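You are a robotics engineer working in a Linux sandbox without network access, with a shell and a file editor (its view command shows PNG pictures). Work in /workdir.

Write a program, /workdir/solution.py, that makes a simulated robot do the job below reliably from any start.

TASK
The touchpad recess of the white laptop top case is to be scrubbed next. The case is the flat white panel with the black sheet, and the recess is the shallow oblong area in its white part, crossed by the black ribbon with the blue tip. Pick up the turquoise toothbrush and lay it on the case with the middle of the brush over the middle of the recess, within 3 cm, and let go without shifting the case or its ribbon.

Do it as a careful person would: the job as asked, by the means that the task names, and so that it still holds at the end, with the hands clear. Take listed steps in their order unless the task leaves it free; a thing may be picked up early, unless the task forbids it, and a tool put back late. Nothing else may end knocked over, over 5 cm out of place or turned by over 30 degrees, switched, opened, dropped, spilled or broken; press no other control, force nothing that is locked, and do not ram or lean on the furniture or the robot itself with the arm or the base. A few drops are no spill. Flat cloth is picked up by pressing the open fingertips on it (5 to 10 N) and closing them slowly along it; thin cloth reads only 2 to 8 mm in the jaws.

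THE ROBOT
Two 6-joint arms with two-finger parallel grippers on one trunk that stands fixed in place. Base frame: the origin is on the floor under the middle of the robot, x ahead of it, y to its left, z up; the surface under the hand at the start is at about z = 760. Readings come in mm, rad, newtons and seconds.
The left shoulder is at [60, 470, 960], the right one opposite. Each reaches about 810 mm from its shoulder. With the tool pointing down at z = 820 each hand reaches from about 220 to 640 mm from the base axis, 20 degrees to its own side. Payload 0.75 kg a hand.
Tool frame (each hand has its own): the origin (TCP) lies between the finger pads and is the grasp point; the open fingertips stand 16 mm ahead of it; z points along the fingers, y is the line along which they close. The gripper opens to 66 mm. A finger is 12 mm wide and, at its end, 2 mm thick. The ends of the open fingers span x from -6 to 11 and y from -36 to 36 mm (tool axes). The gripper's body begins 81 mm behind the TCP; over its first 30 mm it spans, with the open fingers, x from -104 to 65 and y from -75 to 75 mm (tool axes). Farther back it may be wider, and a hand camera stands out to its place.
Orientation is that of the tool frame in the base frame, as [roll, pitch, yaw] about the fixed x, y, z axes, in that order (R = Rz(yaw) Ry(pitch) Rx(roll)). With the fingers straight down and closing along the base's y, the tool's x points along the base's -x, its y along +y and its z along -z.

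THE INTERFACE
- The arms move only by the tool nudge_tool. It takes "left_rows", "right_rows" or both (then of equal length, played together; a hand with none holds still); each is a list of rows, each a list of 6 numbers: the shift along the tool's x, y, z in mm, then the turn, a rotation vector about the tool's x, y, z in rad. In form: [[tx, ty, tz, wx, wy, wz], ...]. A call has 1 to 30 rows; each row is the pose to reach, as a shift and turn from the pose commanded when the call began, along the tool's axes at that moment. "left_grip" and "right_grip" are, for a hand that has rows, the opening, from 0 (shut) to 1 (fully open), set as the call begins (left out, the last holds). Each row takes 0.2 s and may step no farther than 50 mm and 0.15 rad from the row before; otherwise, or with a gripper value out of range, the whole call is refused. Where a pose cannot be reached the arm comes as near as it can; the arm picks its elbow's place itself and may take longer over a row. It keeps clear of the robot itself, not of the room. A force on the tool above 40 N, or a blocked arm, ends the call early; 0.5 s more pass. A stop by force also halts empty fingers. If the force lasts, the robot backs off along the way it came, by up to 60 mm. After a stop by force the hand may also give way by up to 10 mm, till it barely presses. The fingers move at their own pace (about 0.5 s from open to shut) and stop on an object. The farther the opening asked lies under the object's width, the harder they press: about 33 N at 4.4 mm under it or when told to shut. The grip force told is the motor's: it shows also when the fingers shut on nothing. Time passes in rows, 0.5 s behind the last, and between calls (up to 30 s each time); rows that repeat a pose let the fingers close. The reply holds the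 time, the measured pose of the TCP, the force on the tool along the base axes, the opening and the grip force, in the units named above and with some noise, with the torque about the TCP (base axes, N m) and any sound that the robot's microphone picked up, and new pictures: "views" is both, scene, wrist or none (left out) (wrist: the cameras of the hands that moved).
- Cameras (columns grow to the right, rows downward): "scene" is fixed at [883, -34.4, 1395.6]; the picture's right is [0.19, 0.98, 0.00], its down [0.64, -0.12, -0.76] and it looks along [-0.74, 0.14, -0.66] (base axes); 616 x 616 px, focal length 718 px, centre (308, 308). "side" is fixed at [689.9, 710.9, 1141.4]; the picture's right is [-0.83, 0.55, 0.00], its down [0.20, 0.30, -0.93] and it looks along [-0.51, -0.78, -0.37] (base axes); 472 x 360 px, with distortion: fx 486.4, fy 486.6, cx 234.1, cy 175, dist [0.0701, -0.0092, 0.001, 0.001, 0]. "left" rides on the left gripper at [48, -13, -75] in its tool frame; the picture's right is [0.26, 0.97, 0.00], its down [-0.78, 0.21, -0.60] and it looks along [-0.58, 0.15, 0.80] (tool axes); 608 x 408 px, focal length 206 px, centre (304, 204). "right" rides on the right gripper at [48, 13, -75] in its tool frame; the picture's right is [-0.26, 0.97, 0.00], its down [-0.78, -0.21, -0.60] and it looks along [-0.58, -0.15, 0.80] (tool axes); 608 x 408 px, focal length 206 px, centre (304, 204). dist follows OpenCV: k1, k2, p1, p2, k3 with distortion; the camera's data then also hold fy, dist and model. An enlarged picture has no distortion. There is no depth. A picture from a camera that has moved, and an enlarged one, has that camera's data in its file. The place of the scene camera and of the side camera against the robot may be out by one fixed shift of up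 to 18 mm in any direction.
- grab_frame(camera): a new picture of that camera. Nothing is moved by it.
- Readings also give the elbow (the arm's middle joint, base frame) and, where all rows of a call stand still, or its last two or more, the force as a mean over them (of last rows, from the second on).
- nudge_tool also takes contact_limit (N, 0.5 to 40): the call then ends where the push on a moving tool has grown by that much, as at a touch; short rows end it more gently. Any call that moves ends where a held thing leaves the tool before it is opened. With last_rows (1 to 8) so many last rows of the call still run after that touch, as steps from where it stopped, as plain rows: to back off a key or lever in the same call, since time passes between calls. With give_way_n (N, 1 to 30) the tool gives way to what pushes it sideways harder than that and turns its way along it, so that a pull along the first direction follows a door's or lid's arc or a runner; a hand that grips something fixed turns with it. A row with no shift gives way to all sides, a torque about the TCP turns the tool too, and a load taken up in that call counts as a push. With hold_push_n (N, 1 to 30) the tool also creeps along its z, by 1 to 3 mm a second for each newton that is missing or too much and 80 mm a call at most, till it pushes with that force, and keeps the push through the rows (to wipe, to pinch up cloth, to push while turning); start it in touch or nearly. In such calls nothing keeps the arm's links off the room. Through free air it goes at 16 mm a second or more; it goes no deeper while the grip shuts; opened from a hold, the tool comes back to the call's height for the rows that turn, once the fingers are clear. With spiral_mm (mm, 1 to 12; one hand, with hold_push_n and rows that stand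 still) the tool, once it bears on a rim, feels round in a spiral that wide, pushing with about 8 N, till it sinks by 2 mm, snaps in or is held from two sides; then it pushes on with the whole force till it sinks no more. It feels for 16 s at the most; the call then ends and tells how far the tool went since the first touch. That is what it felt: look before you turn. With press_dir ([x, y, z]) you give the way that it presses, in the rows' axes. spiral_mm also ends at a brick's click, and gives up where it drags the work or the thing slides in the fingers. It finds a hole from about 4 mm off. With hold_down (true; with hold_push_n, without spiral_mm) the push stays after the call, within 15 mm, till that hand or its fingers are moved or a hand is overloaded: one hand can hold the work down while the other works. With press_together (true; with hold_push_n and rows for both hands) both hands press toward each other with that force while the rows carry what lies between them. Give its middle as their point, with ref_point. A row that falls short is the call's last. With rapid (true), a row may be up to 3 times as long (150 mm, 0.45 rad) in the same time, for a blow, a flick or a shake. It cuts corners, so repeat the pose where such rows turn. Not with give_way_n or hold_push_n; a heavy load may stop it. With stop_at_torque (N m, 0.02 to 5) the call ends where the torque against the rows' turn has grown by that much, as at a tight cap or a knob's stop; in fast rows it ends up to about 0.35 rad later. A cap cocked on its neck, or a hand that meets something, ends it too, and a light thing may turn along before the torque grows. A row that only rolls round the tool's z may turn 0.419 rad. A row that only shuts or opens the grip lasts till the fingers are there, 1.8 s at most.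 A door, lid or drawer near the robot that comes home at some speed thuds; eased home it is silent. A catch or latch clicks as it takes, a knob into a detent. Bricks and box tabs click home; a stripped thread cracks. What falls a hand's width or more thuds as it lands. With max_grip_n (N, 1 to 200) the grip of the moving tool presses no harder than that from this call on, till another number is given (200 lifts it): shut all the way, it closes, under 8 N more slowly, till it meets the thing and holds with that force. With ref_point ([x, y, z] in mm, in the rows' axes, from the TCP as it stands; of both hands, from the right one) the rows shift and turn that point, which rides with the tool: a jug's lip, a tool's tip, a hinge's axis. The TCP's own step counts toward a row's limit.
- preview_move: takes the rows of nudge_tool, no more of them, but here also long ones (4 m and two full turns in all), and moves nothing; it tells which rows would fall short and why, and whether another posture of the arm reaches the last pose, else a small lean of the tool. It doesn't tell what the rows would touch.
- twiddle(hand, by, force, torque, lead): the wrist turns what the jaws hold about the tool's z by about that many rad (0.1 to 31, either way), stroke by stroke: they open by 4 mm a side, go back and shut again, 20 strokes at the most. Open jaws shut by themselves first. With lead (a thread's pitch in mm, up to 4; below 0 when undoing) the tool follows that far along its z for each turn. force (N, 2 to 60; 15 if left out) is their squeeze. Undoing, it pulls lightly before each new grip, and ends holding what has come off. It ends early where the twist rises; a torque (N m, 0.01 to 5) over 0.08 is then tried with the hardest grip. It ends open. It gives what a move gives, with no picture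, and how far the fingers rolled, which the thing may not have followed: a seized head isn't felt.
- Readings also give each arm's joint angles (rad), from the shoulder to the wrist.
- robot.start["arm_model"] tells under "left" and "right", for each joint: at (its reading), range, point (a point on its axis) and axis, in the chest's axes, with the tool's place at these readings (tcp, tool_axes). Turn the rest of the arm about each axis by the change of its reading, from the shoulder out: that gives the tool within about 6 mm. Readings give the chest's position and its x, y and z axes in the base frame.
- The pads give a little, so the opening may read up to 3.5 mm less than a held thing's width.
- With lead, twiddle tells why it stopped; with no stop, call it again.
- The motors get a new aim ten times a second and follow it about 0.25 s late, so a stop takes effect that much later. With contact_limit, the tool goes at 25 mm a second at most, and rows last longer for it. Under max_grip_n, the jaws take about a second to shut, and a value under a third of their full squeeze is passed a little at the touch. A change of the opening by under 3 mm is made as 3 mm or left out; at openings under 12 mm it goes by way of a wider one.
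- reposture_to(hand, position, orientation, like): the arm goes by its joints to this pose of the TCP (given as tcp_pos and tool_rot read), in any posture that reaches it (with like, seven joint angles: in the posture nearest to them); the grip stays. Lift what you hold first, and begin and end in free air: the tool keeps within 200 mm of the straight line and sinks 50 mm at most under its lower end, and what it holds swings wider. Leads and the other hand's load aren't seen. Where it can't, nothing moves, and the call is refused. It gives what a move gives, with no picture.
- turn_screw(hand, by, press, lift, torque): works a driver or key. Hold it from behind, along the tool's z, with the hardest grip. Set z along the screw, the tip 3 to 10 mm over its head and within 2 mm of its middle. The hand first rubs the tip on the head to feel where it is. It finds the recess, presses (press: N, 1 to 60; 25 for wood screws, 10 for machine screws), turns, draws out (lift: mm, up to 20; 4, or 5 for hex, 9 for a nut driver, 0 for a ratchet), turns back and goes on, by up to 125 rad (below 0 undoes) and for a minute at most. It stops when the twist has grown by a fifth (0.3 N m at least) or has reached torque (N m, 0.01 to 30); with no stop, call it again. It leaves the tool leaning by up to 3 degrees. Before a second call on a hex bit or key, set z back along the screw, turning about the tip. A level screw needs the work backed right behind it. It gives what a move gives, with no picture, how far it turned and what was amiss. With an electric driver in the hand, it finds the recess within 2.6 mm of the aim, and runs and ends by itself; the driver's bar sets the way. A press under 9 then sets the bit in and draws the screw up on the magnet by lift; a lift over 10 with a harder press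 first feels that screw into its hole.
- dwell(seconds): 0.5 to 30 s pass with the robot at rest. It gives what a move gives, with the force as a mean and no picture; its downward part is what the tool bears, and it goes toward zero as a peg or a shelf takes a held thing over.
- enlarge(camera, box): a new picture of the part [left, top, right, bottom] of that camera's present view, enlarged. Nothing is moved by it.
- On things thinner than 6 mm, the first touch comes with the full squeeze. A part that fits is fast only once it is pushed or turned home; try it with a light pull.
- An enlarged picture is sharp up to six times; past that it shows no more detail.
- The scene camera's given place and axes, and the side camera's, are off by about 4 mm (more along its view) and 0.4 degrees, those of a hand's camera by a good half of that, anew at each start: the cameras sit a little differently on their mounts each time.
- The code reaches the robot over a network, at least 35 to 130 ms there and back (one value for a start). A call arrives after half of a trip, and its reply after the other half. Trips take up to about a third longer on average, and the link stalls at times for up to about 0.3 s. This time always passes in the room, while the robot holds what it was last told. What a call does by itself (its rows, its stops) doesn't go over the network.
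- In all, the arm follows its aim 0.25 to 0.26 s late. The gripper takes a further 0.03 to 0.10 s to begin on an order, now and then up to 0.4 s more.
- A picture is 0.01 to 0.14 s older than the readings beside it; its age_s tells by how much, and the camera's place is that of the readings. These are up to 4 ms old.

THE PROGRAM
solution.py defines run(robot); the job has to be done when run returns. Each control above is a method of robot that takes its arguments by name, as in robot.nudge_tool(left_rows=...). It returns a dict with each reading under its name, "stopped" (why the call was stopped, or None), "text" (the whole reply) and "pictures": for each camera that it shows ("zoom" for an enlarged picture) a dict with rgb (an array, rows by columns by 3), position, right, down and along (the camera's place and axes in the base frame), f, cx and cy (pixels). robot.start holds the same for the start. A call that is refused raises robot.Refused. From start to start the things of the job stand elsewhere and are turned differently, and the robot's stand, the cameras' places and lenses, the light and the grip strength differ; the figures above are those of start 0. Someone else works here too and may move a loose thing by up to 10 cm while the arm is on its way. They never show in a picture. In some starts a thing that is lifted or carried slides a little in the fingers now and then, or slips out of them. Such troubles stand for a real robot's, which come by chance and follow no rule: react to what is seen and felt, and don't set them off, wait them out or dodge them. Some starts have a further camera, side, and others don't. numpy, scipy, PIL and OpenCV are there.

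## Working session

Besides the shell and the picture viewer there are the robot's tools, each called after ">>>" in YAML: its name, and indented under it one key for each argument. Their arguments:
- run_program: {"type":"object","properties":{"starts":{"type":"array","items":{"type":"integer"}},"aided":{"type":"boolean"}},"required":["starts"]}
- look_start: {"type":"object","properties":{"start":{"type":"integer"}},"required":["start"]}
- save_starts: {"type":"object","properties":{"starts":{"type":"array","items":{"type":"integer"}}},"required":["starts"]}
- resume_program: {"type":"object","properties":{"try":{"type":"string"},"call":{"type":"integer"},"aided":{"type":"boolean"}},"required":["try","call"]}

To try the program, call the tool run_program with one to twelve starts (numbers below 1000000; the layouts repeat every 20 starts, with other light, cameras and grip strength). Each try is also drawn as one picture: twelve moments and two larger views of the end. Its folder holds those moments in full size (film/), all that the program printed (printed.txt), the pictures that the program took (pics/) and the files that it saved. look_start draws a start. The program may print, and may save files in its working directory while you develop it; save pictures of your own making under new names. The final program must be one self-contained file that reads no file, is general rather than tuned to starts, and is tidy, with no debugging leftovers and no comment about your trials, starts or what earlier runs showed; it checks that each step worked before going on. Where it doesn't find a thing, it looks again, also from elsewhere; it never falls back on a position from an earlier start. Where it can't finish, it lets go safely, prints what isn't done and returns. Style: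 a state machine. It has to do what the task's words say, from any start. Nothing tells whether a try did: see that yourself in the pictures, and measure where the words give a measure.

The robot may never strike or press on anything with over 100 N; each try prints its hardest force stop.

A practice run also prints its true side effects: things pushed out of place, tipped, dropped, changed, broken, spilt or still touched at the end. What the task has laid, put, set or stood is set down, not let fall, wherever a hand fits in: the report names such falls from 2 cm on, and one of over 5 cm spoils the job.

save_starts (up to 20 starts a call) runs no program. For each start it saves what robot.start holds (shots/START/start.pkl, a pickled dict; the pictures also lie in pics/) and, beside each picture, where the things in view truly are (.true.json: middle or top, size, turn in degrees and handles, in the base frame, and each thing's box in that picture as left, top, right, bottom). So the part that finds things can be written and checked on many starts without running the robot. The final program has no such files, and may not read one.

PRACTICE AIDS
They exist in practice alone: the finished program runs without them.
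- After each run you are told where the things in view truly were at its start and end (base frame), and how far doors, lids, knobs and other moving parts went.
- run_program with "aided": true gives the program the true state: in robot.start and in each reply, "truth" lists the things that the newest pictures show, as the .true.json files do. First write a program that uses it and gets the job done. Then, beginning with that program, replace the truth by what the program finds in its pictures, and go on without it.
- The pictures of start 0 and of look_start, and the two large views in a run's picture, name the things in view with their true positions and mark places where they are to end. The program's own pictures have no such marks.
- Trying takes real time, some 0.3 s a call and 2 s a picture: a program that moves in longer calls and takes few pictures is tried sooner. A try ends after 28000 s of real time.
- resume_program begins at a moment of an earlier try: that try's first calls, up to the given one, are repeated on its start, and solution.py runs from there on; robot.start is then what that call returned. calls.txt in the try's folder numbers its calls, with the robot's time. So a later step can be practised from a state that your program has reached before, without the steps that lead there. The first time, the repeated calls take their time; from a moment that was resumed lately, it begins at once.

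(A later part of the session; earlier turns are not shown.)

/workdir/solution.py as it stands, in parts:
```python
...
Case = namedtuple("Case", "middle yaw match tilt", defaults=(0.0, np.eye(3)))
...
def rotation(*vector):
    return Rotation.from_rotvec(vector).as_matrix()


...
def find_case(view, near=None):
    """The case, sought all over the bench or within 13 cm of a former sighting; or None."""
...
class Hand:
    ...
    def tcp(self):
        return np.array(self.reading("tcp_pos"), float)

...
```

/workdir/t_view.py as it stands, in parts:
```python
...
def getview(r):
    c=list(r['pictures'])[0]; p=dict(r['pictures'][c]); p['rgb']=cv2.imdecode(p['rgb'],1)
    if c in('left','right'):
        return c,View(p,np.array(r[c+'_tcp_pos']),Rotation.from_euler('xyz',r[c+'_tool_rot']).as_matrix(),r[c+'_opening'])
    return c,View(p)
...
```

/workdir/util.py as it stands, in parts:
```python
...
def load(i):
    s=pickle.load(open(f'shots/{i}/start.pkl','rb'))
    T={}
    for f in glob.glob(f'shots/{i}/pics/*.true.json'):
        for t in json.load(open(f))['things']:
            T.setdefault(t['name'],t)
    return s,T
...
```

```bash
cd /workdir && ls runs | tail -30; cat src/dev.py; cat src/inject.py; cat build.sh; grep -v '^  ' runs/009_start20/trace.txt | head -150
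```

```text
006_start1
006_start15
006_start2
006_start3
006_start5
006_start8
007_start10
007_start11
007_start12
007_start3
007_start4
007_start6
007_start7
007_start9
008_start13
008_start14
008_start16
008_start17
008_start18
008_start19
009_start20
009_start21
009_start22
009_start23
009_start24
009_start25
009_start26
009_start27
009_start28
009_start29


# ---- development harness ----
import pickle
np.set_printoptions(suppress=True)
_Job = Job
class Spy:
    def __init__(s, robot):
        s.r = robot; s.start = robot.start; s.Refused = robot.Refused; s.T = {}; s.log = []; s.state = ''; s.last = dict(robot.start); s.job=None; s.lines=[]
        s.note(robot.start)
    def note(s, r):
        for t in r.get('truth') or []: s.T[t['name']] = t
        s.last.update(r)
    def nudge_tool(s, **kw):
        r = s.r.nudge_tool(**kw); s.note(r)
        side = 'left' if 'left_rows' in kw else 'right'
        h = [h for h in s.job.hands if h.side == side][0]
        row = np.array(kw[side + '_rows'][-1]); aim = h.aim_tcp + h.aim_axes @ row[:3]
        p = np.array(r[side + '_tcp_pos']); o = heading(h.azimuth(p))
        s.lines.append(f"  {s.state:8s} {side[0]} t{r['time_s']:.1f} at {np.round(p,1)} r{h.reach(p):.0f} lag {(p-aim)@o:.1f} {(p-aim)[2]:.1f} F {r[side+'_wrist_force']} o {r[side+'_opening']} {r['stopped'] or ''}")
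        return r
    def grab_frame(s, **kw):
        r = s.r.grab_frame(**kw); s.note(r)
        c = kw['camera']; p = dict(r['pictures'][c]); p['rgb'] = cv2.imencode('.png', p['rgb'])[1]
        s.log.append((s.state, {**{k: v for k, v in s.last.items() if k not in ('truth', 'text', 'arm_model')}, 'pictures': {c: p}, 'T': dict(s.T)}))
        return r
def run(robot):
    spy = Spy(robot); job = _Job(spy); spy.job = job
    for st in State:
        if st is State.END: continue
        def wrapf(f, name):
            def g():
                spy.state = name
                nxt = f()
                b = spy.T.get('old toothbrush'); rb = spy.T.get('keyboard ribbon')
                h = job.hand
                line = f"{name}>{nxt.name} {h.side[0]} t{spy.last['time_s']:.0f} pt{np.round(h.point).astype(int)} tilt{np.round(np.degrees(Rotation.from_matrix(h.tilt).as_rotvec()[:2])).astype(int)}"
                if name in ('SURVEY', 'ALIGN') and job.brush: line += f" B{np.round(job.brush.middle[:2]).astype(int)}{np.degrees(job.brush.yaw):.0f} m{job.brush.match:.2f}"
                if name in ('SURVEY', 'AIM', 'APPROACH') and job.case: line += f" C{np.round(on_case(job.case, CASE_RECESS)).astype(int)}{np.degrees(job.case.yaw):.0f} m{job.case.match:.2f}"
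                if name in ('SURVEY', 'AIM') and job.place: line += f" P{np.round(job.place.middle[:2]).astype(int)}{np.degrees(job.place.yaw):.0f}"
                if name in ('GRIP', 'CARRY', 'LOWER'): line += f" s{job.station:.0f} dr{np.degrees(job.droop):.0f} sk{np.degrees(job.skew):.0f} gh{job.grip_height:.1f} o{h.reading('opening')}"
                if b: line += f" |true {[int(v) for v in b['centre']]} {b['yaw']:.0f} {b['tilt']}"
                cs = spy.T.get('laptop top case')
                if name in ('SURVEY',) and rb and cs: line += f" K{[int(v) for v in cs['centre'][:2]]} R{[int(v) for v in rb['own_corners'][0]]}"
                spy.lines.append(line)
                return nxt
            return g
        setattr(job, st.name.lower(), wrapf(getattr(job, st.name.lower()), st.name))
    try:
        job.run()
    finally:
        pickle.dump(spy.log, open('log.pkl', 'wb')); open('trace.txt', 'w').write('\n'.join(spy.lines) + '\n')

class _Job(Job):
    """drops the brush once on the final leg"""
    dropped = False
    def carry(self):
        if self.final_leg and not self.dropped and self.sight_held_brush():
            self.dropped = True
            hand = self.hand
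            rng = np.random.default_rng(int(abs(self.robot.start['left_tcp_pos'][0]) * 10))
            share = rng.uniform(0.3, 1.05)
            point = np.r_[self.pinch_at(self.place)[:2], self.carry_level()]
            point[:2] = hand.point[:2] + share * (point - hand.point)[:2]
            hand.move(point, hand.yaw + rng.uniform(-0.3, 0.3))
            hand.shift(opening=22.0); hand.shift(opening=0.0)
            print('INJECT', round(share, 2))
        return super().carry()
#!/bin/bash
cd /workdir
if [ "$1" = final ]; then cat src/vision.py src/motion.py | grep -v 'view.debug' > solution.py; else cat src/vision.py src/motion.py src/dev.py $1 > solution.py; fi
python3 -c "import solution"
SURVEY>APPROACH l t0 pt[362 274 997] tilt[0 0] B[382 287]90 m0.99 C[ 400 -117  769]-0 m0.92 P[274 -40]90 |true [381, 280, 768] -90 0 K[446, -99] R[330, -104, 766]
APPROACH>ALIGN l t10 pt[383 321 855] tilt[-3  0] C[ 428 -120  768]4 m0.83 |true [381, 280, 768] -90 0
ALIGN>WITHDRAW l t12 pt[382 314 810] tilt[-3  0] B[384 278]94 m0.98 |true [329, 218, 768] -93 0
WITHDRAW>SURVEY l t14 pt[384 312 854] tilt[-3  0] |true [329, 218, 768] -93 0
SURVEY>APPROACH l t14 pt[384 312 854] tilt[-3  0] B[329 225]88 m1.00 C[ 400 -117  769]-0 m0.92 P[270 -40]90 |true [329, 218, 768] -93 0 K[446, -99] R[330, -104, 766]
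APPROACH>ALIGN l t16 pt[336 262 859] tilt[-3  0] C[ 425 -122  765]4 m0.76 |true [329, 218, 768] -93 0
ALIGN>GRIP l t21 pt[330 252 773] tilt[-3  0] B[331 217]92 m0.99 |true [329, 218, 768] -93 0
GRIP>CARRY l t34 pt[330 254 799] tilt[-3  0] s36 dr0 sk0 gh4.4 o14.5 |true [330, 220, 796] -93 3
CARRY>WITHDRAW l t38 pt[300 135 797] tilt[-3  0] s37 dr6 sk0 gh4.4 o0.0 |true [310, 136, 768] -91 0
WITHDRAW>SURVEY l t39 pt[300 134 853] tilt[-3  0] |true [310, 136, 768] -91 0
SURVEY>APPROACH l t39 pt[300 134 853] tilt[-3  0] B[310 143]90 m1.00 C[ 400 -117  769]-0 m0.93 P[270 -40]90 |true [310, 136, 768] -91 0 K[446, -99] R[330, -104, 766]
APPROACH>ALIGN l t42 pt[312 175 861] tilt[-3  1] C[ 417 -119  766]4 m0.73 |true [310, 136, 768] -91 0
ALIGN>GRIP l t47 pt[310 169 774] tilt[-3  1] B[312 134]94 m0.99 |true [310, 136, 768] -91 0
GRIP>CARRY l t60 pt[308 169 800] tilt[-3  1] s36 dr0 sk0 gh4.8 o14.3 |true [309, 137, 797] -90 3
CARRY>AIM l t64 pt[271   1 798] tilt[-3  1] s35 dr6 sk1 gh4.8 o14.3 |true [272, -30, 795] -94 1
AIM>LOWER l t64 pt[272   0 798] tilt[-2  2] C[ 400 -116  771]4 m0.80 P[270 -40]90 |true [272, -30, 795] -94 1
LOWER>RELEASE l t76 pt[271  -8 771] tilt[-2  2] s35 dr6 sk1 gh4.8 o14.3 |true [271, -39, 768] -95 1
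RELEASE>WITHDRAW l t78 pt[270  -7 770] tilt[-2  2] |true [271, -39, 768] -95 0
WITHDRAW>SURVEY l t81 pt[272  -9 854] tilt[-2  2] |true [271, -39, 768] -95 0
SURVEY>APPROACH r t81 pt[ 283 -296  982] tilt[0 0] B[271 -34]86 m1.00 C[ 400 -117  769]-0 m0.92 P[ 400 -117]90 |true [271, -39, 768] -95 0 K[446, -99] R[330, -104, 766]
APPROACH>ALIGN r t91 pt[274  -4 846] tilt[0 0] C[ 400 -117  769]-0 m0.92 |true [271, -39, 768] -95 0
ALIGN>GRIP r t96 pt[264  -6 772] tilt[0 0] B[255 -39]77 m0.98 |true [281, -40, 767] -94 90
GRIP>CARRY r t106 pt[265  -3 796] tilt[0 0] s36 dr0 sk1 gh9.1 o7.0 |true [271, -39, 792] -95 84
CARRY>LOWER r t106 pt[265  -3 796] tilt[0 0] s34 dr23 sk-5 gh9.1 o7.0 |true [271, -39, 792] -95 84
LOWER>RELEASE r t114 pt[271  -9 774] tilt[0 0] s34 dr23 sk-5 gh9.1 o7.0 |true [280, -44, 769] -88 84
RELEASE>WITHDRAW r t116 pt[270 -13 772] tilt[0 0] |true [281, -45, 767] -88 90
WITHDRAW>SURVEY r t119 pt[272 -10 855] tilt[0 0] |true [281, -45, 767] -88 90
SURVEY>APPROACH r t119 pt[272 -10 855] tilt[0 0] B[274 -38]93 m0.99 C[ 400 -117  769]-0 m0.92 P[ 400 -117]90 |true [281, -45, 767] -88 90 K[446, -99] R[330, -104, 766]
APPROACH>ALIGN r t122 pt[270  -8 840] tilt[0 0] C[ 400 -117  769]-0 m0.92 |true [281, -45, 767] -88 90
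ALIGN>GRIP r t128 pt[267 -12 773] tilt[0 0] B[262 -48]84 m0.99 |true [281, -45, 767] -88 90
GRIP>CARRY r t140 pt[267 -15 795] tilt[0 0] s36 dr0 sk-5 gh9.3 o7.0 |true [278, -46, 790] -88 84
CARRY>LOWER r t140 pt[267 -15 795] tilt[0 0] s31 dr26 sk-6 gh9.3 o7.0 |true [278, -46, 790] -88 84
LOWER>RELEASE r t147 pt[266 -17 773] tilt[0 0] s31 dr26 sk-6 gh9.3 o7.0 |true [279, -48, 768] -82 84
RELEASE>WITHDRAW r t148 pt[266 -18 773] tilt[0 0] |true [280, -48, 767] -82 90
WITHDRAW>SURVEY r t152 pt[268 -16 857] tilt[0 0] |true [280, -48, 767] -82 90
SURVEY>APPROACH r t152 pt[268 -16 857] tilt[0 0] B[273 -42]99 m0.99 C[ 400 -117  769]-0 m0.93 P[ 400 -117]90 |true [280, -48, 767] -82 90 K[446, -99] R[330, -104, 766]
APPROACH>ALIGN r t155 pt[264 -12 844] tilt[0 0] C[ 400 -117  769]-0 m0.93 |true [280, -48, 767] -82 90
ALIGN>GRIP r t160 pt[261 -16 774] tilt[0 0] B[261 -52]90 m0.99 |true [280, -48, 767] -82 90
GRIP>CARRY r t172 pt[262 -17 794] tilt[0 0] s36 dr0 sk-6 gh8.8 o7.0 |true [276, -49, 790] -82 86
CARRY>LOWER r t172 pt[262 -17 794] tilt[0 0] s32 dr26 sk-6 gh8.8 o7.0 |true [276, -49, 790] -82 86
LOWER>RELEASE r t181 pt[263 -19 773] tilt[0 0] s32 dr26 sk-6 gh8.8 o7.0 |true [280, -50, 768] -75 85
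RELEASE>WITHDRAW r t182 pt[263 -20 773] tilt[0 0] |true [280, -49, 767] -75 90
WITHDRAW>SURVEY r t186 pt[264 -18 855] tilt[0 0] |true [280, -49, 767] -75 90
SURVEY>APPROACH r t186 pt[264 -18 855] tilt[0 0] B[273 -44]106 m0.99 C[ 400 -117  769]-0 m0.92 P[ 400 -117]90 |true [280, -49, 767] -75 90 K[446, -99] R[330, -104, 766]
APPROACH>ALIGN r t189 pt[262 -13 845] tilt[0 0] C[ 400 -117  769]-0 m0.92 |true [280, -49, 767] -75 90
ALIGN>GRIP r t194 pt[258 -19 772] tilt[0 0] B[262 -55]96 m0.99 |true [280, -49, 767] -75 90
GRIP>CARRY r t207 pt[259 -21 795] tilt[0 0] s36 dr0 sk-6 gh10.8 o7.0 |true [276, -52, 790] -75 86
CARRY>LOWER r t207 pt[259 -21 795] tilt[0 0] s30 dr26 sk-6 gh10.8 o7.0 |true [276, -52, 790] -75 86
LOWER>RELEASE r t218 pt[261 -23 774] tilt[0 0] s32 dr23 sk-5 gh10.8 o7.0 |true [280, -52, 767] -70 85
RELEASE>WITHDRAW r t219 pt[260 -24 773] tilt[0 0] |true [281, -52, 767] -70 90
WITHDRAW>SURVEY r t222 pt[262 -23 856] tilt[0 0] |true [281, -52, 767] -70 90
SURVEY>APPROACH r t222 pt[262 -23 856] tilt[0 0] B[274 -46]111 m0.99 C[ 400 -117  769]-0 m0.92 P[ 400 -117]90 |true [281, -52, 767] -70 90 K[446, -99] R[330, -104, 766]
APPROACH>ALIGN r t226 pt[260 -17 846] tilt[0 0] C[ 400 -117  769]-0 m0.92 |true [281, -52, 767] -70 90
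ALIGN>GRIP r t230 pt[255 -25 772] tilt[0 0] B[263 -58]101 m0.99 |true [281, -52, 767] -70 90
GRIP>CARRY r t241 pt[256 -25 794] tilt[0 0] s36 dr0 sk-5 gh8.5 o7.0 |true [277, -55, 790] -70 86
CARRY>LOWER r t241 pt[256 -25 794] tilt[0 0] s31 dr26 sk-6 gh8.5 o7.0 |true [277, -55, 790] -70 86
LOWER>RELEASE r t250 pt[259 -30 772] tilt[0 0] s30 dr26 sk-6 gh8.5 o7.0 |true [282, -58, 768] -64 86
RELEASE>WITHDRAW r t251 pt[259 -31 772] tilt[0 0] |true [282, -58, 767] -64 90
WITHDRAW>SURVEY r t255 pt[261 -29 854] tilt[0 0] |true [282, -58, 767] -64 90
SURVEY>APPROACH r t255 pt[261 -29 854] tilt[0 0] B[276 -53]117 m0.98 C[ 400 -117  769]-0 m0.94 P[ 400 -117]90 |true [282, -58, 767] -64 90 K[446, -99] R[330, -104, 766]
APPROACH>ALIGN r t258 pt[256 -26 841] tilt[0 0] C[ 400 -117  769]-0 m0.94 |true [282, -58, 767] -64 90
ALIGN>GRIP r t263 pt[252 -31 771] tilt[0 0] B[264 -64]108 m0.98 |true [282, -58, 767] -64 90
GRIP>CARRY r t274 pt[253 -32 795] tilt[0 0] s36 dr0 sk-6 gh8.9 o7.0 |true [278, -61, 791] -64 87
CARRY>LOWER r t274 pt[253 -32 795] tilt[0 0] s31 dr26 sk-6 gh8.9 o7.0 |true [278, -61, 791] -64 87
LOWER>RELEASE r t284 pt[256 -35 773] tilt[0 0] s32 dr29 sk-7 gh8.9 o7.0 |true [284, -62, 767] -56 86
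RELEASE>WITHDRAW r t285 pt[256 -35 773] tilt[0 0] |true [284, -61, 767] -57 90
WITHDRAW>SURVEY r t289 pt[258 -33 855] tilt[0 0] |true [284, -61, 767] -57 90
SURVEY>APPROACH r t289 pt[258 -33 855] tilt[0 0] B[277 -56]124 m0.99 C[ 400 -117  769]-0 m0.94 P[ 400 -117]90 |true [284, -61, 767] -57 90 K[446, -99] R[332, -103, 761]
APPROACH>ALIGN r t292 pt[254 -32 841] tilt[0 0] C[ 400 -117  769]-0 m0.94 |true [284, -61, 767] -57 90
ALIGN>GRIP r t297 pt[249 -38 773] tilt[0 0] B[267 -70]115 m0.98 |true [284, -61, 767] -57 90
GRIP>CARRY r t309 pt[250 -39 794] tilt[0 0] s36 dr0 sk-7 gh7.7 o7.0 |true [279, -67, 791] -56 88
CARRY>LOWER r t309 pt[250 -39 794] tilt[0 0] s33 dr26 sk-6 gh7.7 o7.0 |true [279, -67, 791] -56 88
LOWER>RELEASE r t316 pt[256 -40 772] tilt[0 0] s35 dr29 sk-7 gh7.7 o7.0 |true [286, -64, 767] -49 87
RELEASE>WITHDRAW r t318 pt[256 -40 771] tilt[0 0] |true [286, -64, 768] -50 88
WITHDRAW>SURVEY r t321 pt[258 -39 855] tilt[0 0] |true [286, -64, 768] -50 88
SURVEY>APPROACH r t321 pt[258 -39 855] tilt[0 0] B[279 -60]130 m0.98 C[ 400 -117  769]-0 m0.94 P[ 400 -117]90 |true [286, -64, 768] -50 88 K[446, -99] R[332, -104, 761]
APPROACH>ALIGN r t324 pt[255 -30 864] tilt[0 0] C[ 400 -117  769]-0 m0.94 |true [286, -64, 768] -50 88
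ALIGN>GRIP r t329 pt[250 -44 773] tilt[0 0] B[270 -74]122 m0.98 |true [286, -64, 768] -50 88
GRIP>CARRY r t341 pt[251 -45 795] tilt[0 0] s36 dr0 sk-7 gh7.6 o7.0 |true [283, -69, 792] -50 90
CARRY>LOWER r t341 pt[251 -45 795] tilt[0 0] s34 dr29 sk-7 gh7.6 o7.0 |true [283, -69, 792] -50 90
LOWER>RELEASE r t349 pt[254 -45 772] tilt[0 0] s35 dr29 sk-7 gh7.6 o7.0 |true [287, -66, 768] -43 88
RELEASE>WITHDRAW r t351 pt[254 -45 771] tilt[0 0] |true [287, -66, 768] -43 90
WITHDRAW>SURVEY r t354 pt[255 -44 853] tilt[0 0] |true [287, -66, 768] -43 90
SURVEY>APPROACH r t354 pt[255 -44 853] tilt[0 0] B[280 -62]137 m0.98 C[ 400 -117  769]-0 m0.92 P[ 400 -117]90 |true [287, -66, 768] -43 90 K[446, -99] R[332, -104, 760]
APPROACH>ALIGN r t357 pt[251 -45 839] tilt[0 0] C[ 400 -117  769]-0 m0.92 |true [287, -66, 768] -43 90
ALIGN>GRIP r t362 pt[249 -49 773] tilt[0 0] B[272 -77]128 m0.98 |true [287, -66, 768] -43 90
GRIP>CARRY r t374 pt[250 -51 795] tilt[0 0] s36 dr0 sk-7 gh7.7 o7.0 |true [284, -72, 793] -43 91
CARRY>LOWER r t374 pt[250 -51 795] tilt[0 0] s35 dr29 sk-7 gh7.7 o7.0 |true [284, -72, 793] -43 91
LOWER>RELEASE r t384 pt[253 -51 772] tilt[0 0] s32 dr26 sk-6 gh7.7 o7.0 |true [288, -68, 770] -37 89
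RELEASE>WITHDRAW r t385 pt[253 -53 771] tilt[0 0] |true [288, -69, 770] -38 90
WITHDRAW>SURVEY r t389 pt[254 -50 854] tilt[0 0] |true [288, -69, 770] -38 90
SURVEY>APPROACH r t389 pt[254 -50 854] tilt[0 0] B[280 -65]142 m0.97 C[ 400 -117  769]-0 m0.94 P[ 400 -117]90 |true [288, -69, 770] -38 90 K[446, -99] R[330, -104, 766]
APPROACH>ALIGN r t392 pt[250 -48 842] tilt[0 0] C[ 400 -117  769]-0 m0.94 |true [288, -69, 770] -38 90
ALIGN>GRIP r t396 pt[249 -53 772] tilt[0 0] B[274 -80]134 m0.97 |true [288, -69, 770] -38 90
GRIP>CARRY r t409 pt[250 -54 795] tilt[0 0] s36 dr0 sk-6 gh9.1 o7.0 |true [287, -73, 792] -37 91
CARRY>LOWER r t409 pt[250 -54 795] tilt[0 0] s33 dr26 sk-6 gh9.1 o7.0 |true [287, -73, 792] -37 91
LOWER>RELEASE r t418 pt[253 -57 773] tilt[0 0] s34 dr26 sk-6 gh9.1 o7.0 |true [291, -72, 770] -31 90
RELEASE>WITHDRAW r t419 pt[253 -59 773] tilt[0 0] |true [291, -73, 770] -31 90
WITHDRAW>SURVEY r t422 pt[254 -58 856] tilt[0 0] |true [291, -73, 770] -31 90
SURVEY>APPROACH r t422 pt[254 -58 856] tilt[0 0] B[284 -70]148 m0.96 C[ 400 -117  769]-0 m0.94 P[ 400 -117]90 |true [291, -73, 770] -31 90 K[446, -99] R[329, -104, 768]
APPROACH>ALIGN r t425 pt[251 -56 844] tilt[0 0] C[ 400 -117  769]-0 m0.94 |true [291, -73, 770] -31 90
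ALIGN>GRIP r t430 pt[251 -62 773] tilt[0 0] B[279 -86]140 m0.97 |true [291, -73, 770] -31 90
GRIP>CARRY r t444 pt[253 -64 796] tilt[0 0] s36 dr0 sk-6 gh6.9 o7.0 |true [290, -78, 795] -31 92
CARRY>LOWER r t444 pt[253 -64 796] tilt[0 0] s33 dr23 sk-6 gh6.9 o7.0 |true [290, -78, 795] -31 92
LOWER>RELEASE r t452 pt[258 -66 771] tilt[0 0] s32 dr23 sk-6 gh6.9 o7.0 |true [295, -77, 770] -25 90
RELEASE>WITHDRAW r t453 pt[257 -67 771] tilt[0 0] |true [295, -77, 771] -25 90
WITHDRAW>SURVEY r t456 pt[260 -66 854] tilt[0 0] |true [295, -77, 771] -25 90
SURVEY>APPROACH r t456 pt[260 -66 854] tilt[0 0] B[289 -75]154 m0.95 C[ 400 -117  769]-0 m0.92 P[ 400 -117]90 |true [295, -77, 771] -25 90 K[446, -99] R[329, -104, 770]
APPROACH>ALIGN r t460 pt[257 -58 862] tilt[0 0] C[ 400 -117  769]-0 m0.92 |true [295, -77, 771] -25 90
ALIGN>GRIP r t465 pt[256 -72 773] tilt[0 0] B[285 -91]146 m0.97 |true [295, -77, 771] -25 90
GRIP>CARRY r t477 pt[257 -73 795] tilt[0 0] s36 dr0 sk-6 gh6.5 o7.0 |true [295, -84, 794] -26 93
CARRY>LOWER r t477 pt[257 -73 795] tilt[0 0] s32 dr23 sk-6 gh6.5 o7.0 |true [295, -84, 794] -26 93
LOWER>RELEASE r t486 pt[260 -73 771] tilt[0 0] s34 dr26 sk-7 gh6.5 o7.0 |true [298, -80, 770] -19 91
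RELEASE>WITHDRAW r t487 pt[259 -74 771] tilt[0 0] |true [297, -80, 771] -19 90
WITHDRAW>SURVEY r t491 pt[260 -75 855] tilt[0 0] |true [297, -80, 771] -19 90
SURVEY>APPROACH r t491 pt[260 -75 855] tilt[0 0] B[292 -78]161 m0.95 C[ 400 -117  769]-0 m0.94 P[ 400 -117]90 |true [297, -80, 771] -19 90 K[446, -99] R[329, -104, 770]
APPROACH>WITHDRAW r t493 pt[257 -72 845] tilt[4 6] C[ 382 -143  774]-9 m0.78 |true [297, -80, 771] -19 90
WITHDRAW>SURVEY r t495 pt[255 -68 853] tilt[4 6] |true [297, -80, 771] -19 90
SURVEY>GIVE_UP r t495 pt[255 -68 853] tilt[4 6] B[292 -78]161 m0.96 C[ 400 -117  769]-0 m0.94 P[ 400 -117]90 |true [297, -80, 771] -19 90 K[446, -99] R[329, -104, 770]
CLEAR>SURVEY r t499 pt[ 284 -295  988] tilt[4 6] |true [297, -80, 771] -19 90
GIVE_UP>END r t499 pt[ 284 -295  988] tilt[4 6] |true [297, -80, 771] -19 90
```

```bash
cd /workdir && cat t_pics.py t_view.py t_held.py; python3 t_pics.py 009_start20:? | head -70; grep -n -A22 'SURVEY>APPROACH r t81' runs/009_start20/trace.txt
```

```text
import sys,pickle,cv2,numpy as np
from t_view import *
tiles=[]
for spec in sys.argv[1:]:
    d,ids=spec.split(':'); log=pickle.load(open(f'runs/{d}/log.pkl','rb'))
    if ids=='?':
        print(d,' '.join(f"{i}:{st[:3]}{list(r['pictures'])[0][:2]}" for i,(st,r) in enumerate(log[:70]))); continue
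    for i in map(int,ids.split(',')):
        st,r=log[i]; c,v=getview(r); img=cv2.resize(v.rgb.astype(np.uint8),(608,408))
        b=r['T']['old toothbrush']
        cv2.putText(img,f"{d} {i} {st} {b['centre']} t{b['tilt']}",(4,14),0,0.45,(255,255,0),1); tiles.append(img)
if tiles:
    if len(tiles)%2: tiles.append(tiles[0]*0)
    cv2.imwrite('pics/a.png',np.vstack([np.hstack(tiles[i:i+2]) for i in range(0,len(tiles),2)])[...,::-1])
import sys,pickle,cv2,numpy as np
from solution import *
def getview(r):
    c=list(r['pictures'])[0]; p=dict(r['pictures'][c]); p['rgb']=cv2.imdecode(p['rgb'],1)
    if c in('left','right'):
        return c,View(p,np.array(r[c+'_tcp_pos']),Rotation.from_euler('xyz',r[c+'_tool_rot']).as_matrix(),r[c+'_opening'])
    return c,View(p)
if __name__=='__main__':
    log=pickle.load(open(f'runs/{sys.argv[1]}/log.pkl','rb'))
    tiles=[]
    for i in map(int,sys.argv[2:]):
        st,r=log[i]; c,v=getview(r)
        t=r['T'].get('laptop top case',{'centre':[470,-99,767]})
        near=Case(np.array(t['centre']),0.0)
        v.debug=None
        case=find_case(v,near)
        img=v.rgb.astype(np.uint8).copy(); s=(v.surfaces()*255).astype(np.uint8)
        if v.debug:
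            pose,pts,ag,_=v.debug
            for q,a in zip(v.project(pts),ag): cv2.circle(img,tuple(q.round().astype(int).tolist()),1,(0,255,0) if a else (255,0,0),-1)
        print(i,st,c,case and (case.middle.round(),np.degrees(case.yaw).round(),round(case.match,2),np.degrees(Rotation.from_matrix(case.tilt).as_rotvec()).round(1)),t['centre'], v.debug and v.debug[3])
        tiles.append(cv2.resize(np.hstack([img,s]),(1216,408)))
    cv2.imwrite('pics/a.png',np.vstack(tiles)[...,::-1])
import sys,pickle,glob,cv2,numpy as np
import solution as S
from solution import *
from t_view import getview
def held(r):
    c,v=getview(r); ax=Rotation.from_euler('xyz',r[c+'_tool_rot']).as_matrix(); pt=v.tcp+11*ax[:,2]; yaw=np.arctan2(ax[1,0],ax[0,0])
    fits=[]; orig=S.fit_brush
    for droop in np.arange(-0.2,0.8,0.05):
        def spy(*a):
            f=orig(*a); fits.append((f.match,droop,f)); return f
        S.fit_brush=spy
        find_brush(v,pt,np.cos(droop)*UP-np.sin(droop)*heading(yaw)); S.fit_brush=orig
    fits=[f for f in fits if f[2].seen>0.25]
    if not fits: return None
    m,d,f=max(fits,key=lambda f:f[0])
    return f"m{m:.3f} seen{f.seen:.2f} dr{np.degrees(d):.0f} st{(pt-f.middle)@heading(f.yaw)/np.cos(d):.0f} sk{np.degrees(wrap(f.yaw-yaw)):.0f} o{r[c+'_opening']}"
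for spec in sys.argv[1:]:
    d,ids=spec.split(':'); log=pickle.load(open(f'runs/{d}/log.pkl','rb'))
    for i in (map(int,ids.split(',')) if ids else [i for i,(st,r) in enumerate(log) if st in('CARRY','LOWER') and list(r['pictures'])[0] in('left','right')]):
        st,r=log[i]; b=r['T']['old toothbrush']; print(d,i,st,held(r),b['centre'],b['tilt'])
009_start20 0:SURsc 1:SURsi 2:SURle 3:SURri 4:APPle 5:ALIle 6:SURsc 7:SURsi 8:SURle 9:SURri 10:APPle 11:ALIle 12:ALIle 13:GRIle 14:GRIle 15:CARle 16:SURsc 17:SURsi 18:SURle 19:SURri 20:APPle 21:ALIle 22:ALIle 23:GRIle 24:GRIle 25:CARle 26:CARle 27:LOWle 28:SURsc 29:SURsi 30:SURle 31:SURri 32:APPri 33:ALIri 34:ALIri 35:GRIri 36:GRIri 37:CARri 38:LOWri 39:SURsc 40:SURsi 41:SURle 42:SURri 43:APPri 44:ALIri 45:ALIri 46:GRIri 47:GRIri 48:CARri 49:LOWri 50:SURsc 51:SURsi 52:SURle 53:SURri 54:APPri 55:ALIri 56:ALIri 57:GRIri 58:GRIri 59:CARri 60:LOWri 61:SURsc 62:SURsi 63:SURle 64:SURri 65:APPri 66:ALIri 67:ALIri 68:GRIri 69:GRIri
73:SURVEY>APPROACH r t81 pt[ 283 -296  982] tilt[0 0] B[271 -34]86 m1.00 C[ 400 -117  769]-0 m0.92 P[ 400 -117]90 |true [271, -39, 768] -95 0 K[446, -99] R[330, -104, 766]
74-  APPROACH l t84.8 at [ 282.5  290.8 1010. ] r286 lag 4.0 -2.1 F [12.4, -9.9, 2.3] o 66.0 
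75-  APPROACH r t89.3 at [274.4 -57.1 879.8] r465 lag -3.0 -1.3 F [-7.2, -14.0, 0.5] o 66.0 
76-  APPROACH r t90.9 at [274.   -3.6 857.1] r513 lag -0.9 -1.9 F [-7.8, -19.6, -0.9] o 66.0 
77-APPROACH>ALIGN r t91 pt[274  -4 846] tilt[0 0] C[ 400 -117  769]-0 m0.92 |true [271, -39, 768] -95 0
78-  ALIGN    r t92.7 at [257.8   5.  825.6] r515 lag 2.3 2.7 F [2.3, 2.9, 5.3] o 66.0 
79-  ALIGN    r t94.1 at [255.7  -1.3 798. ] r508 lag 1.5 2.7 F [0.2, 3.2, 4.9] o 66.0 
80-  ALIGN    r t95.7 at [263.5  -5.9 783.1] r507 lag -0.1 1.8 F [-4.9, -12.9, 6.1] o 31.9 
81-ALIGN>GRIP r t96 pt[264  -6 772] tilt[0 0] B[255 -39]77 m0.98 |true [281, -40, 767] -94 90
82-  GRIP     r t97.0 at [263.5  -5.8 783. ] r507 lag 0.0 3.7 F [-3.1, -6.3, 9.0] o 31.9 
83-  GRIP     r t97.7 at [263.6  -5.8 783.1] r507 lag 0.1 -1.1 F [-3.5, -7.7, 5.1] o 32.1 
84-  GRIP     r t98.5 at [263.6  -5.8 783.2] r507 lag -1.7 -6.0 F [-0.3, -1.4, 0.1] o 31.9 
85-  GRIP     r t99.2 at [263.7  -5.8 783.3] r507 lag -2.3 -7.9 F [-4.6, -12.9, -1.0] o 31.9 
86-  GRIP     r t100.1 at [263.7  -5.8 783.5] r507 lag -3.0 -9.7 F [0.3, 2.8, -0.8] o 31.9 
87-  GRIP     r t100.8 at [263.9  -5.4 783.6] r508 lag -3.2 -11.6 F [-3.4, -9.4, -2.3] o 31.9 
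88-  GRIP     r t101.6 at [263.8  -5.8 783.9] r507 lag -4.2 -13.4 F [-4.4, -9.6, -3.4] o 31.9 
89-  GRIP     r t102.6 at [263.8  -4.4 784.9] r508 lag -3.6 -14.4 F [3.3, 9.1, -3.3] o 31.9 
90-  GRIP     r t104.4 at [264.1  -3.8 785.1] r509 lag -2.9 -14.2 F [5.5, 14.3, 0.3] o 7.0 
91-  GRIP     r t106.0 at [265.1  -3.  806.8] r510 lag -4.9 -22.2 F [-0.2, -2.5, -8.0] o 7.0 
92-GRIP>CARRY r t106 pt[265  -3 796] tilt[0 0] s36 dr0 sk1 gh9.1 o7.0 |true [271, -39, 792] -95 84
93-CARRY>LOWER r t106 pt[265  -3 796] tilt[0 0] s34 dr23 sk-5 gh9.1 o7.0 |true [271, -39, 792] -95 84
94-  LOWER    r t107.6 at [268.9  -6.6 805.9] r508 lag -3.8 -21.4 F [9.4, 21.4, -6.5] o 7.0 
95-  LOWER    r t109.2 at [268.1 -10.8 784.6] r504 lag 1.2 -0.5 F [2.8, 10.0, 9.3] o 7.0 
```

```bash
cd /workdir && python3 t_pics.py 009_start20:31,32,33,34,35,37 && cp pics/a.png pics/b.png && python3 t_view.py 009_start20 31 32 43
```

```text
31 SURVEY right (array([ 462., -114.,  764.]), np.float64(-6.0), np.float64(0.97), array([7. , 3.8, 0. ])) [446.0, -99.0, 767.0] [153.  89.]
32 APPROACH right None [446.0, -99.0, 767.0] [36.  4.]
43 APPROACH right None [446.0, -99.0, 767.0] [23. 26.]
```

View /workdir/pics/b.png

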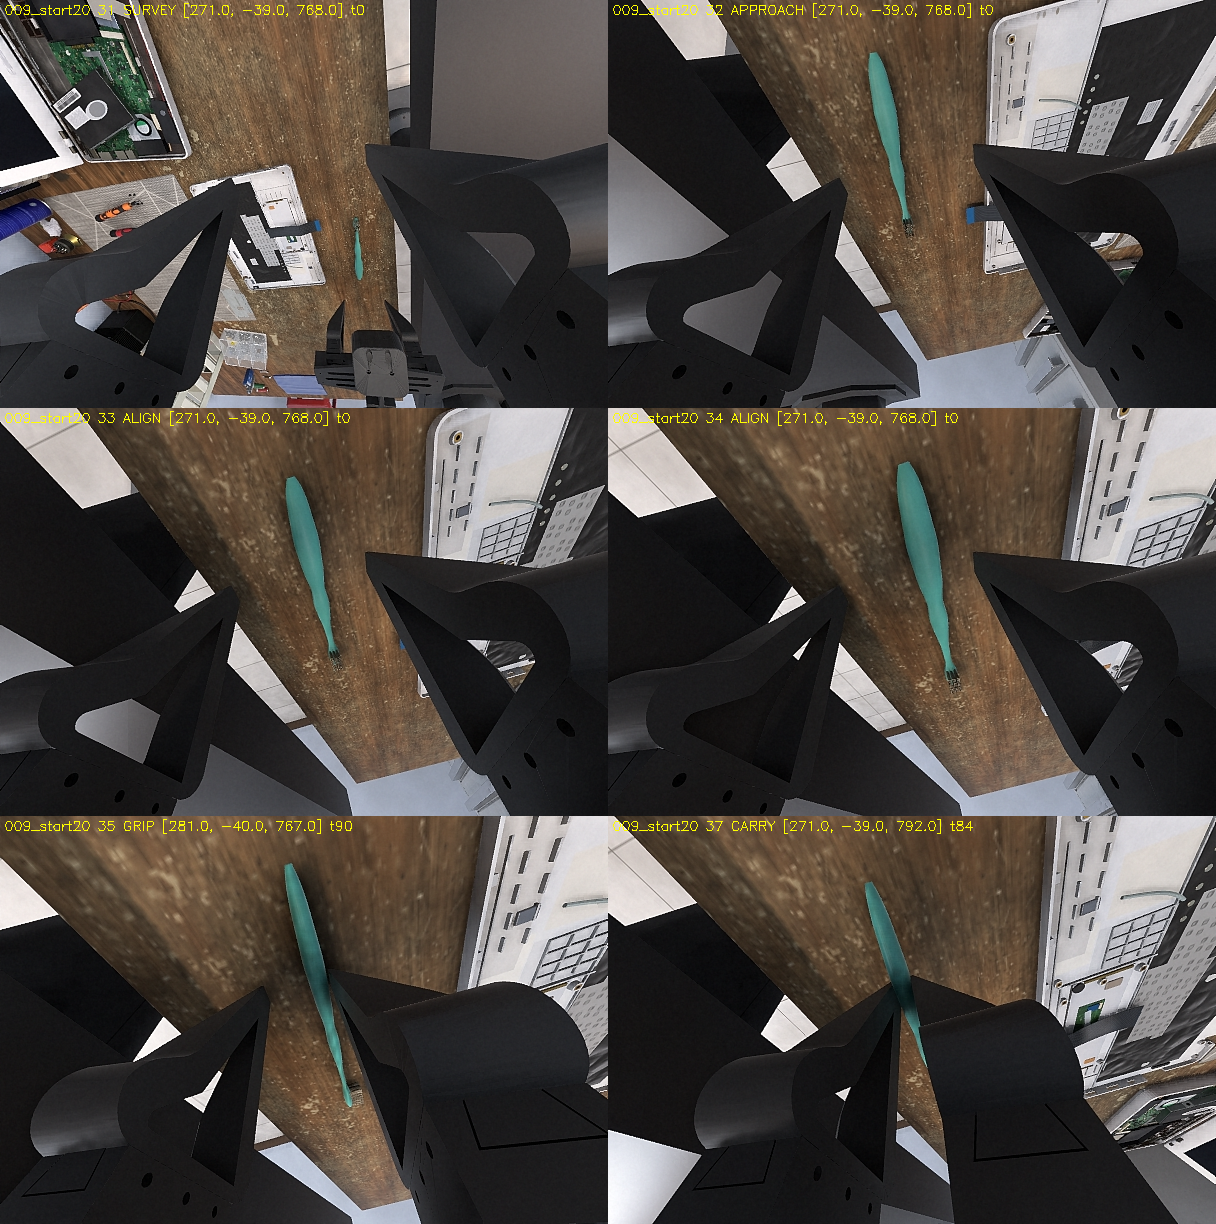

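View /workdir/pics/a.png

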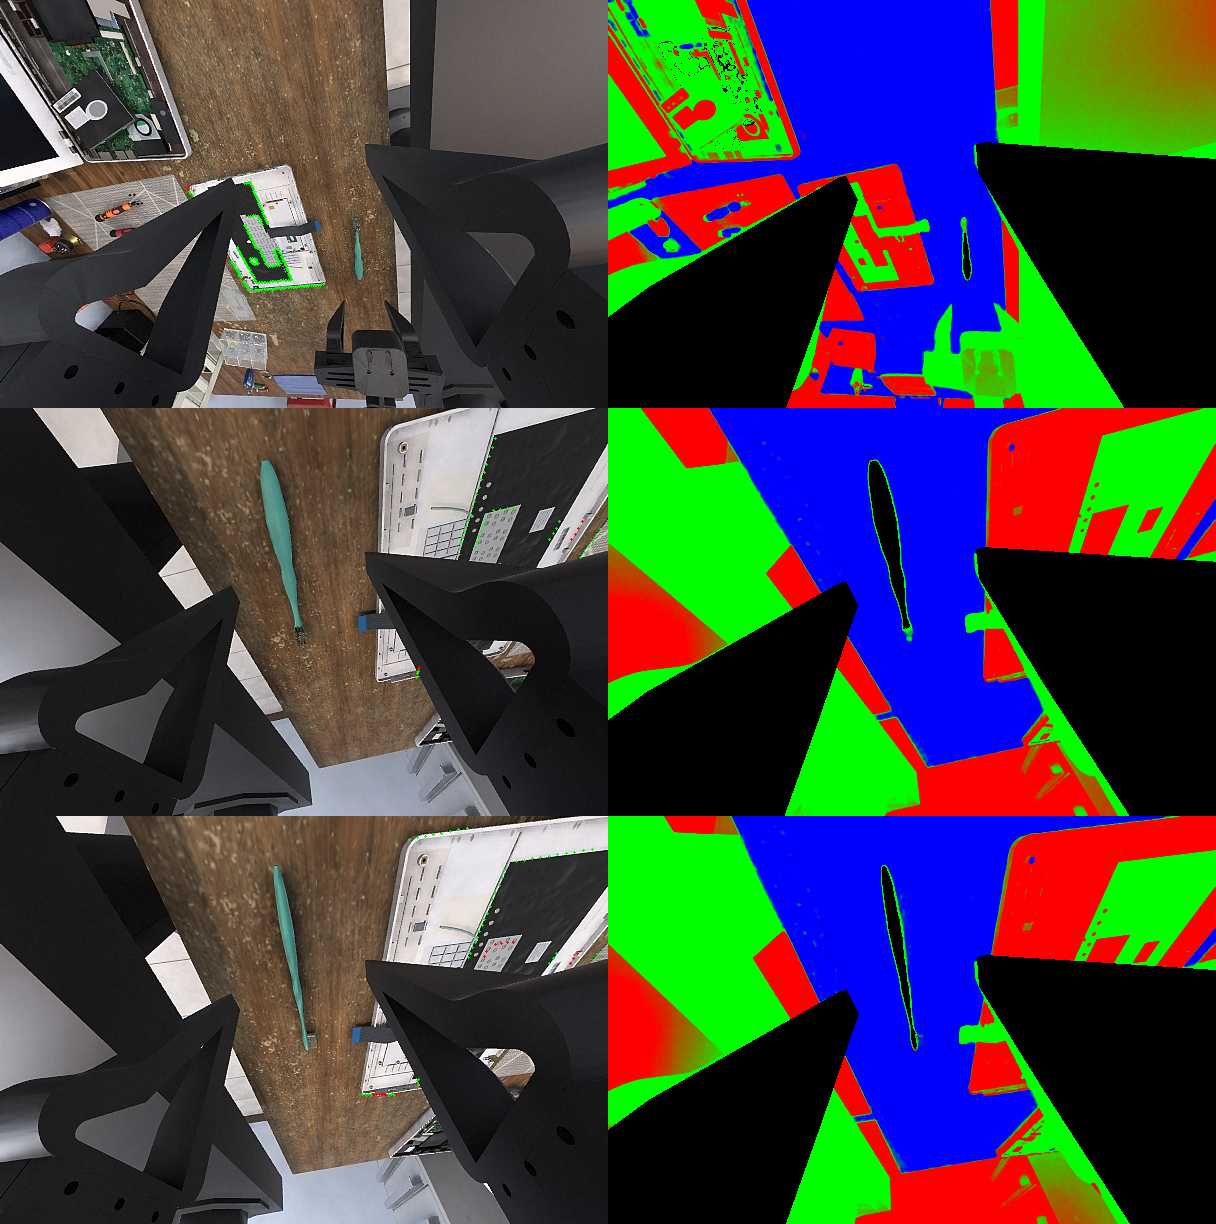

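```bash
cd /workdir && cat > t_tilt.py <<'E'
import sys,pickle,glob,cv2,numpy as np
from solution import *
from t_view import getview
from multiprocessing import Pool
def one(d):
    log=pickle.load(open(d+'/log.pkl','rb')); out=[]
    for side,sy in(('left',470),('right',-470)):
        items=[]; n={}
        for i,(st,r) in enumerate(log[:70]):
            if list(r['pictures'])[0]!=side or st not in('SURVEY','APPROACH','LOWER'): continue
            c,v=getview(r); t=r['T'].get('laptop top case')
            key=(st,tuple(np.round(v.tcp/30)))
            if key in n: continue
            n[key]=1
            case=find_case(v,Case(np.array(t['centre']),0.0))
            az=np.arctan2(v.tcp[1]-sy,v.tcp[0]-60)
            if case:
                w=rotation(0,0,-az)@Rotation.from_matrix(case.tilt).as_rotvec()
                items.append(f"{st[0]}{v.tcp[2]-760:.0f}:({np.degrees(w[0]):.1f},{np.degrees(w[1]):.1f}|{case.match:.2f})")
            else: items.append(f"{st[0]}{v.tcp[2]-760:.0f}:-")
        out.append(f"{d[5:]} {side[0]} "+' '.join(items[:7]))
    return '\n'.join(out)
if __name__=='__main__':
    ds=sorted(d for p in sys.argv[1:] for d in glob.glob('runs/'+p+'*'))
    with Pool(4) as p:
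        for s in p.map(one,ds): print(s)
E
nproc; time python3 t_tilt.py 007 009
```

```text
2
007_start10 l S220:- A111:(1.1,2.3|0.80) S106:(0.7,2.4|0.84) A109:(1.0,2.2|0.80) L43:- S105:(0.4,0.9|0.77) S253:(0.5,2.2|0.79)
007_start10 r S212:(-4.1,1.9|0.95) S232:(-3.3,1.7|0.82) A96:(-4.6,-0.4|0.94) L43:(-4.4,-0.8|0.92) S106:(-5.4,2.2|0.94) S250:(-3.4,1.2|0.87)
007_start11 l S196:- A111:(-1.2,-1.3|0.85) S105:(-1.2,-1.5|0.81) A112:(-1.3,-1.3|0.73) L39:(-1.4,-1.4|0.95) S105:(-2.1,-2.6|0.84) S255:-
007_start11 r S213:(5.5,-2.0|0.93) S233:(5.1,-2.3|0.76) A102:(3.9,-1.3|0.81) L47:(4.4,-1.0|0.88) S106:(4.1,-0.9|0.91) S247:(5.4,-2.4|0.70)
007_start12 l S270:(-2.0,1.3|0.96) A116:- L40:(-1.5,1.7|0.85) S106:(-2.7,0.7|0.88) S252:-
007_start12 r S204:(2.5,-0.7|0.95) S235:(2.6,-0.7|0.85) A105:(1.4,-0.2|0.91) L42:(1.6,0.3|0.89) S105:(1.2,0.3|0.94) S248:(2.7,-0.7|0.84)
007_start3 l S273:(0.7,-1.4|0.98) A104:(0.8,-1.0|0.77) L41:(1.2,-0.5|0.72) S106:(0.2,-1.6|0.91) S252:(0.9,-1.0|0.76)
007_start3 r S224:(5.5,1.3|0.94) S236:(5.6,1.3|0.68) A104:(4.4,1.7|0.87) S110:(4.1,1.5|0.94) A104:- S96:- A105:-
007_start4 l S250:(-1.3,-1.0|0.90) A105:(-3.4,0.7|0.60) L39:(-3.3,0.8|0.84) S107:(-4.2,-0.1|0.93) S252:-
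007_start4 r S283:(1.2,-2.2|0.86) S234:(1.7,-3.2|0.81) A105:(0.1,-3.2|0.97) L47:(0.8,-1.8|0.91) S105:(0.3,-1.6|0.93) S248:(1.7,-3.1|0.82)
007_start6 l S197:(1.4,0.9|0.94) A105:(0.2,1.8|0.75) S106:(-0.7,1.4|0.69) L43:- S106:(1.0,0.5|0.83) S251:(0.8,1.6|0.84)
007_start6 r S238:(2.2,0.5|0.96) S233:(2.2,-0.2|0.97) A97:(1.2,1.2|0.86) L38:(1.1,1.2|0.87) S105:(1.3,1.5|0.95) S250:(2.4,-0.1|0.96)
007_start7 l S261:(-4.2,-0.1|0.89) A119:(-3.8,0.6|0.75) S104:(-3.2,0.6|0.76) A112:- L43:- S106:(-4.2,-0.8|0.83) S249:(-1.7,-0.3|0.73)
007_start7 r S287:(-2.6,3.8|0.95) S232:(-2.3,3.4|0.94) A104:(-2.1,1.6|1.00) L45:(-1.7,1.9|0.87) S107:(-1.9,2.5|0.85) S248:(-2.7,3.3|0.93)
007_start9 l S190:(-0.2,1.0|1.00) A107:(-0.6,2.1|0.84) L43:(-1.0,1.3|0.62) S105:(-0.7,0.3|0.75) S252:(-0.7,1.8|0.82)
007_start9 r S231:(1.5,-1.8|0.94) S235:(2.0,-1.9|0.87) A103:(0.5,-1.4|0.79) L46:(0.7,-0.8|0.92) S106:(0.3,-0.8|0.93)
009_start20 l S248:(-2.8,-1.6|0.93) A106:(-2.7,-0.8|0.83) S105:(-2.6,-1.0|0.83) A110:(-2.6,-1.4|0.76) S104:(-2.4,-1.5|0.70) A112:(-2.8,-1.5|0.73) L41:(-2.7,-0.9|0.80)
009_start20 r S293:(8.2,-0.6|0.93) S232:(7.9,-1.3|0.98) A97:- L46:(6.8,-0.7|1.00) S106:- A91:- S108:-
009_start21 l S274:(-0.2,-2.4|0.97) A120:(0.7,-1.9|0.78) S107:(0.7,-1.9|0.72) A104:- A111:- L38:- S105:-
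009_start21 r S203:(3.2,0.3|0.94) S232:(3.5,-0.3|0.94) A101:(2.5,0.4|0.73) A106:(2.3,0.4|0.80) L42:(1.9,1.0|0.82) S106:(1.8,1.1|0.96) S248:(3.5,-0.1|0.94)
009_start22 l S277:(-1.0,-0.5|0.99) A105:(-0.8,-0.0|0.77) S104:(-0.9,0.2|0.79) A101:(-0.8,0.1|0.82) L39:(-0.6,-0.3|0.74) S106:(-1.8,-1.6|0.79) S253:(-0.5,-0.6|0.75)
009_start22 r S166:(0.5,1.3|0.93) S232:(0.3,1.5|0.71) S234:(0.1,1.2|0.73) A103:(-0.9,1.5|0.81) L32:(-1.1,1.7|0.87) S105:(-1.0,2.0|0.91) S248:(0.3,1.3|0.74)
009_start23 l S256:(1.7,-1.8|0.81) A106:(1.4,-1.7|0.76) L41:- S104:(0.6,-2.0|0.89) S254:(1.4,-1.5|0.64)
009_start23 r S165:(5.4,0.8|0.83) S234:(5.7,0.6|0.74) A104:(4.2,1.9|0.88) L40:(3.7,1.3|0.88) S108:(4.3,1.7|0.94) S249:(5.7,0.4|0.71)
009_start24 l S220:- A110:(-3.0,0.4|0.70) L43:(-2.7,1.0|0.83) S105:(-3.6,0.1|0.93) S252:-
009_start24 r S264:(1.3,-3.0|0.95) S235:(1.4,-3.3|0.98) A104:(0.4,-3.3|0.97) S106:(0.4,-3.3|0.98) A103:(0.2,-2.1|0.90) L54:(1.0,-1.6|0.86) S107:(0.3,-1.8|0.96)
009_start25 l S258:(-1.3,0.1|0.91) A103:(-0.5,0.4|0.82) L43:(-0.4,0.1|0.76) S106:(-1.5,-0.8|0.85) S252:(-0.5,0.2|0.68)
009_start25 r S237:(-1.6,-1.0|0.98) S235:(-2.0,-0.8|0.62) A100:(-2.4,-0.3|0.96) L44:(-2.4,-0.8|0.94) S105:(-3.3,0.6|0.91) S250:(-2.4,-0.6|0.61)
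009_start26 l S186:(1.1,1.4|1.00) A110:(0.1,2.2|0.63) L38:(1.7,2.2|0.79) S106:(0.9,1.1|0.86) S251:(0.9,1.6|0.71)
009_start26 r S251:(3.0,0.3|0.96) S232:(2.9,0.4|0.91) A103:(1.0,1.0|0.85) L61:(1.7,1.4|0.88) S106:(1.1,1.3|0.94) S249:(3.0,0.4|0.87)
009_start27 l S289:(-2.9,-0.1|0.98) A119:(-3.7,1.0|0.72) L40:(-3.5,1.1|0.99) S107:(-4.4,0.1|0.81) S251:-
009_start27 r S166:(-2.0,3.5|0.94) S234:(-2.1,3.4|0.78) A104:(-2.5,1.2|1.00) L40:(-2.7,1.6|0.93) S105:(-3.6,4.5|0.92) S249:(-2.2,3.5|0.78)
009_start28 l S274:(-0.9,2.1|0.80) A105:(-0.2,1.9|0.69) L41:- S106:(-0.1,1.6|0.92) S251:(-0.6,1.6|0.63)
009_start28 r S275:(3.0,-1.7|0.94) S235:(3.0,-1.5|0.88) A105:- S106:(1.7,-0.3|0.96) A110:(2.7,-0.3|0.95) S102:(1.7,-0.9|0.89) A111:(1.0,-1.1|0.86)
009_start29 l S204:(-0.7,1.4|0.98) A111:(-1.6,2.7|0.80) L38:(-2.1,0.9|0.80) S106:(-1.0,0.4|0.73) S249:-
009_start29 r S254:(1.6,-1.9|0.83) S235:(2.1,-2.4|0.71) A104:(-0.2,-0.6|0.91) A106:(-0.1,-0.6|0.85) L46:(0.6,-0.7|0.89) S106:(0.2,-0.6|0.89) S247:(2.3,-2.2|0.68)
real	0m23.777s
user	0m40.610s
sys	0m1.744s
```

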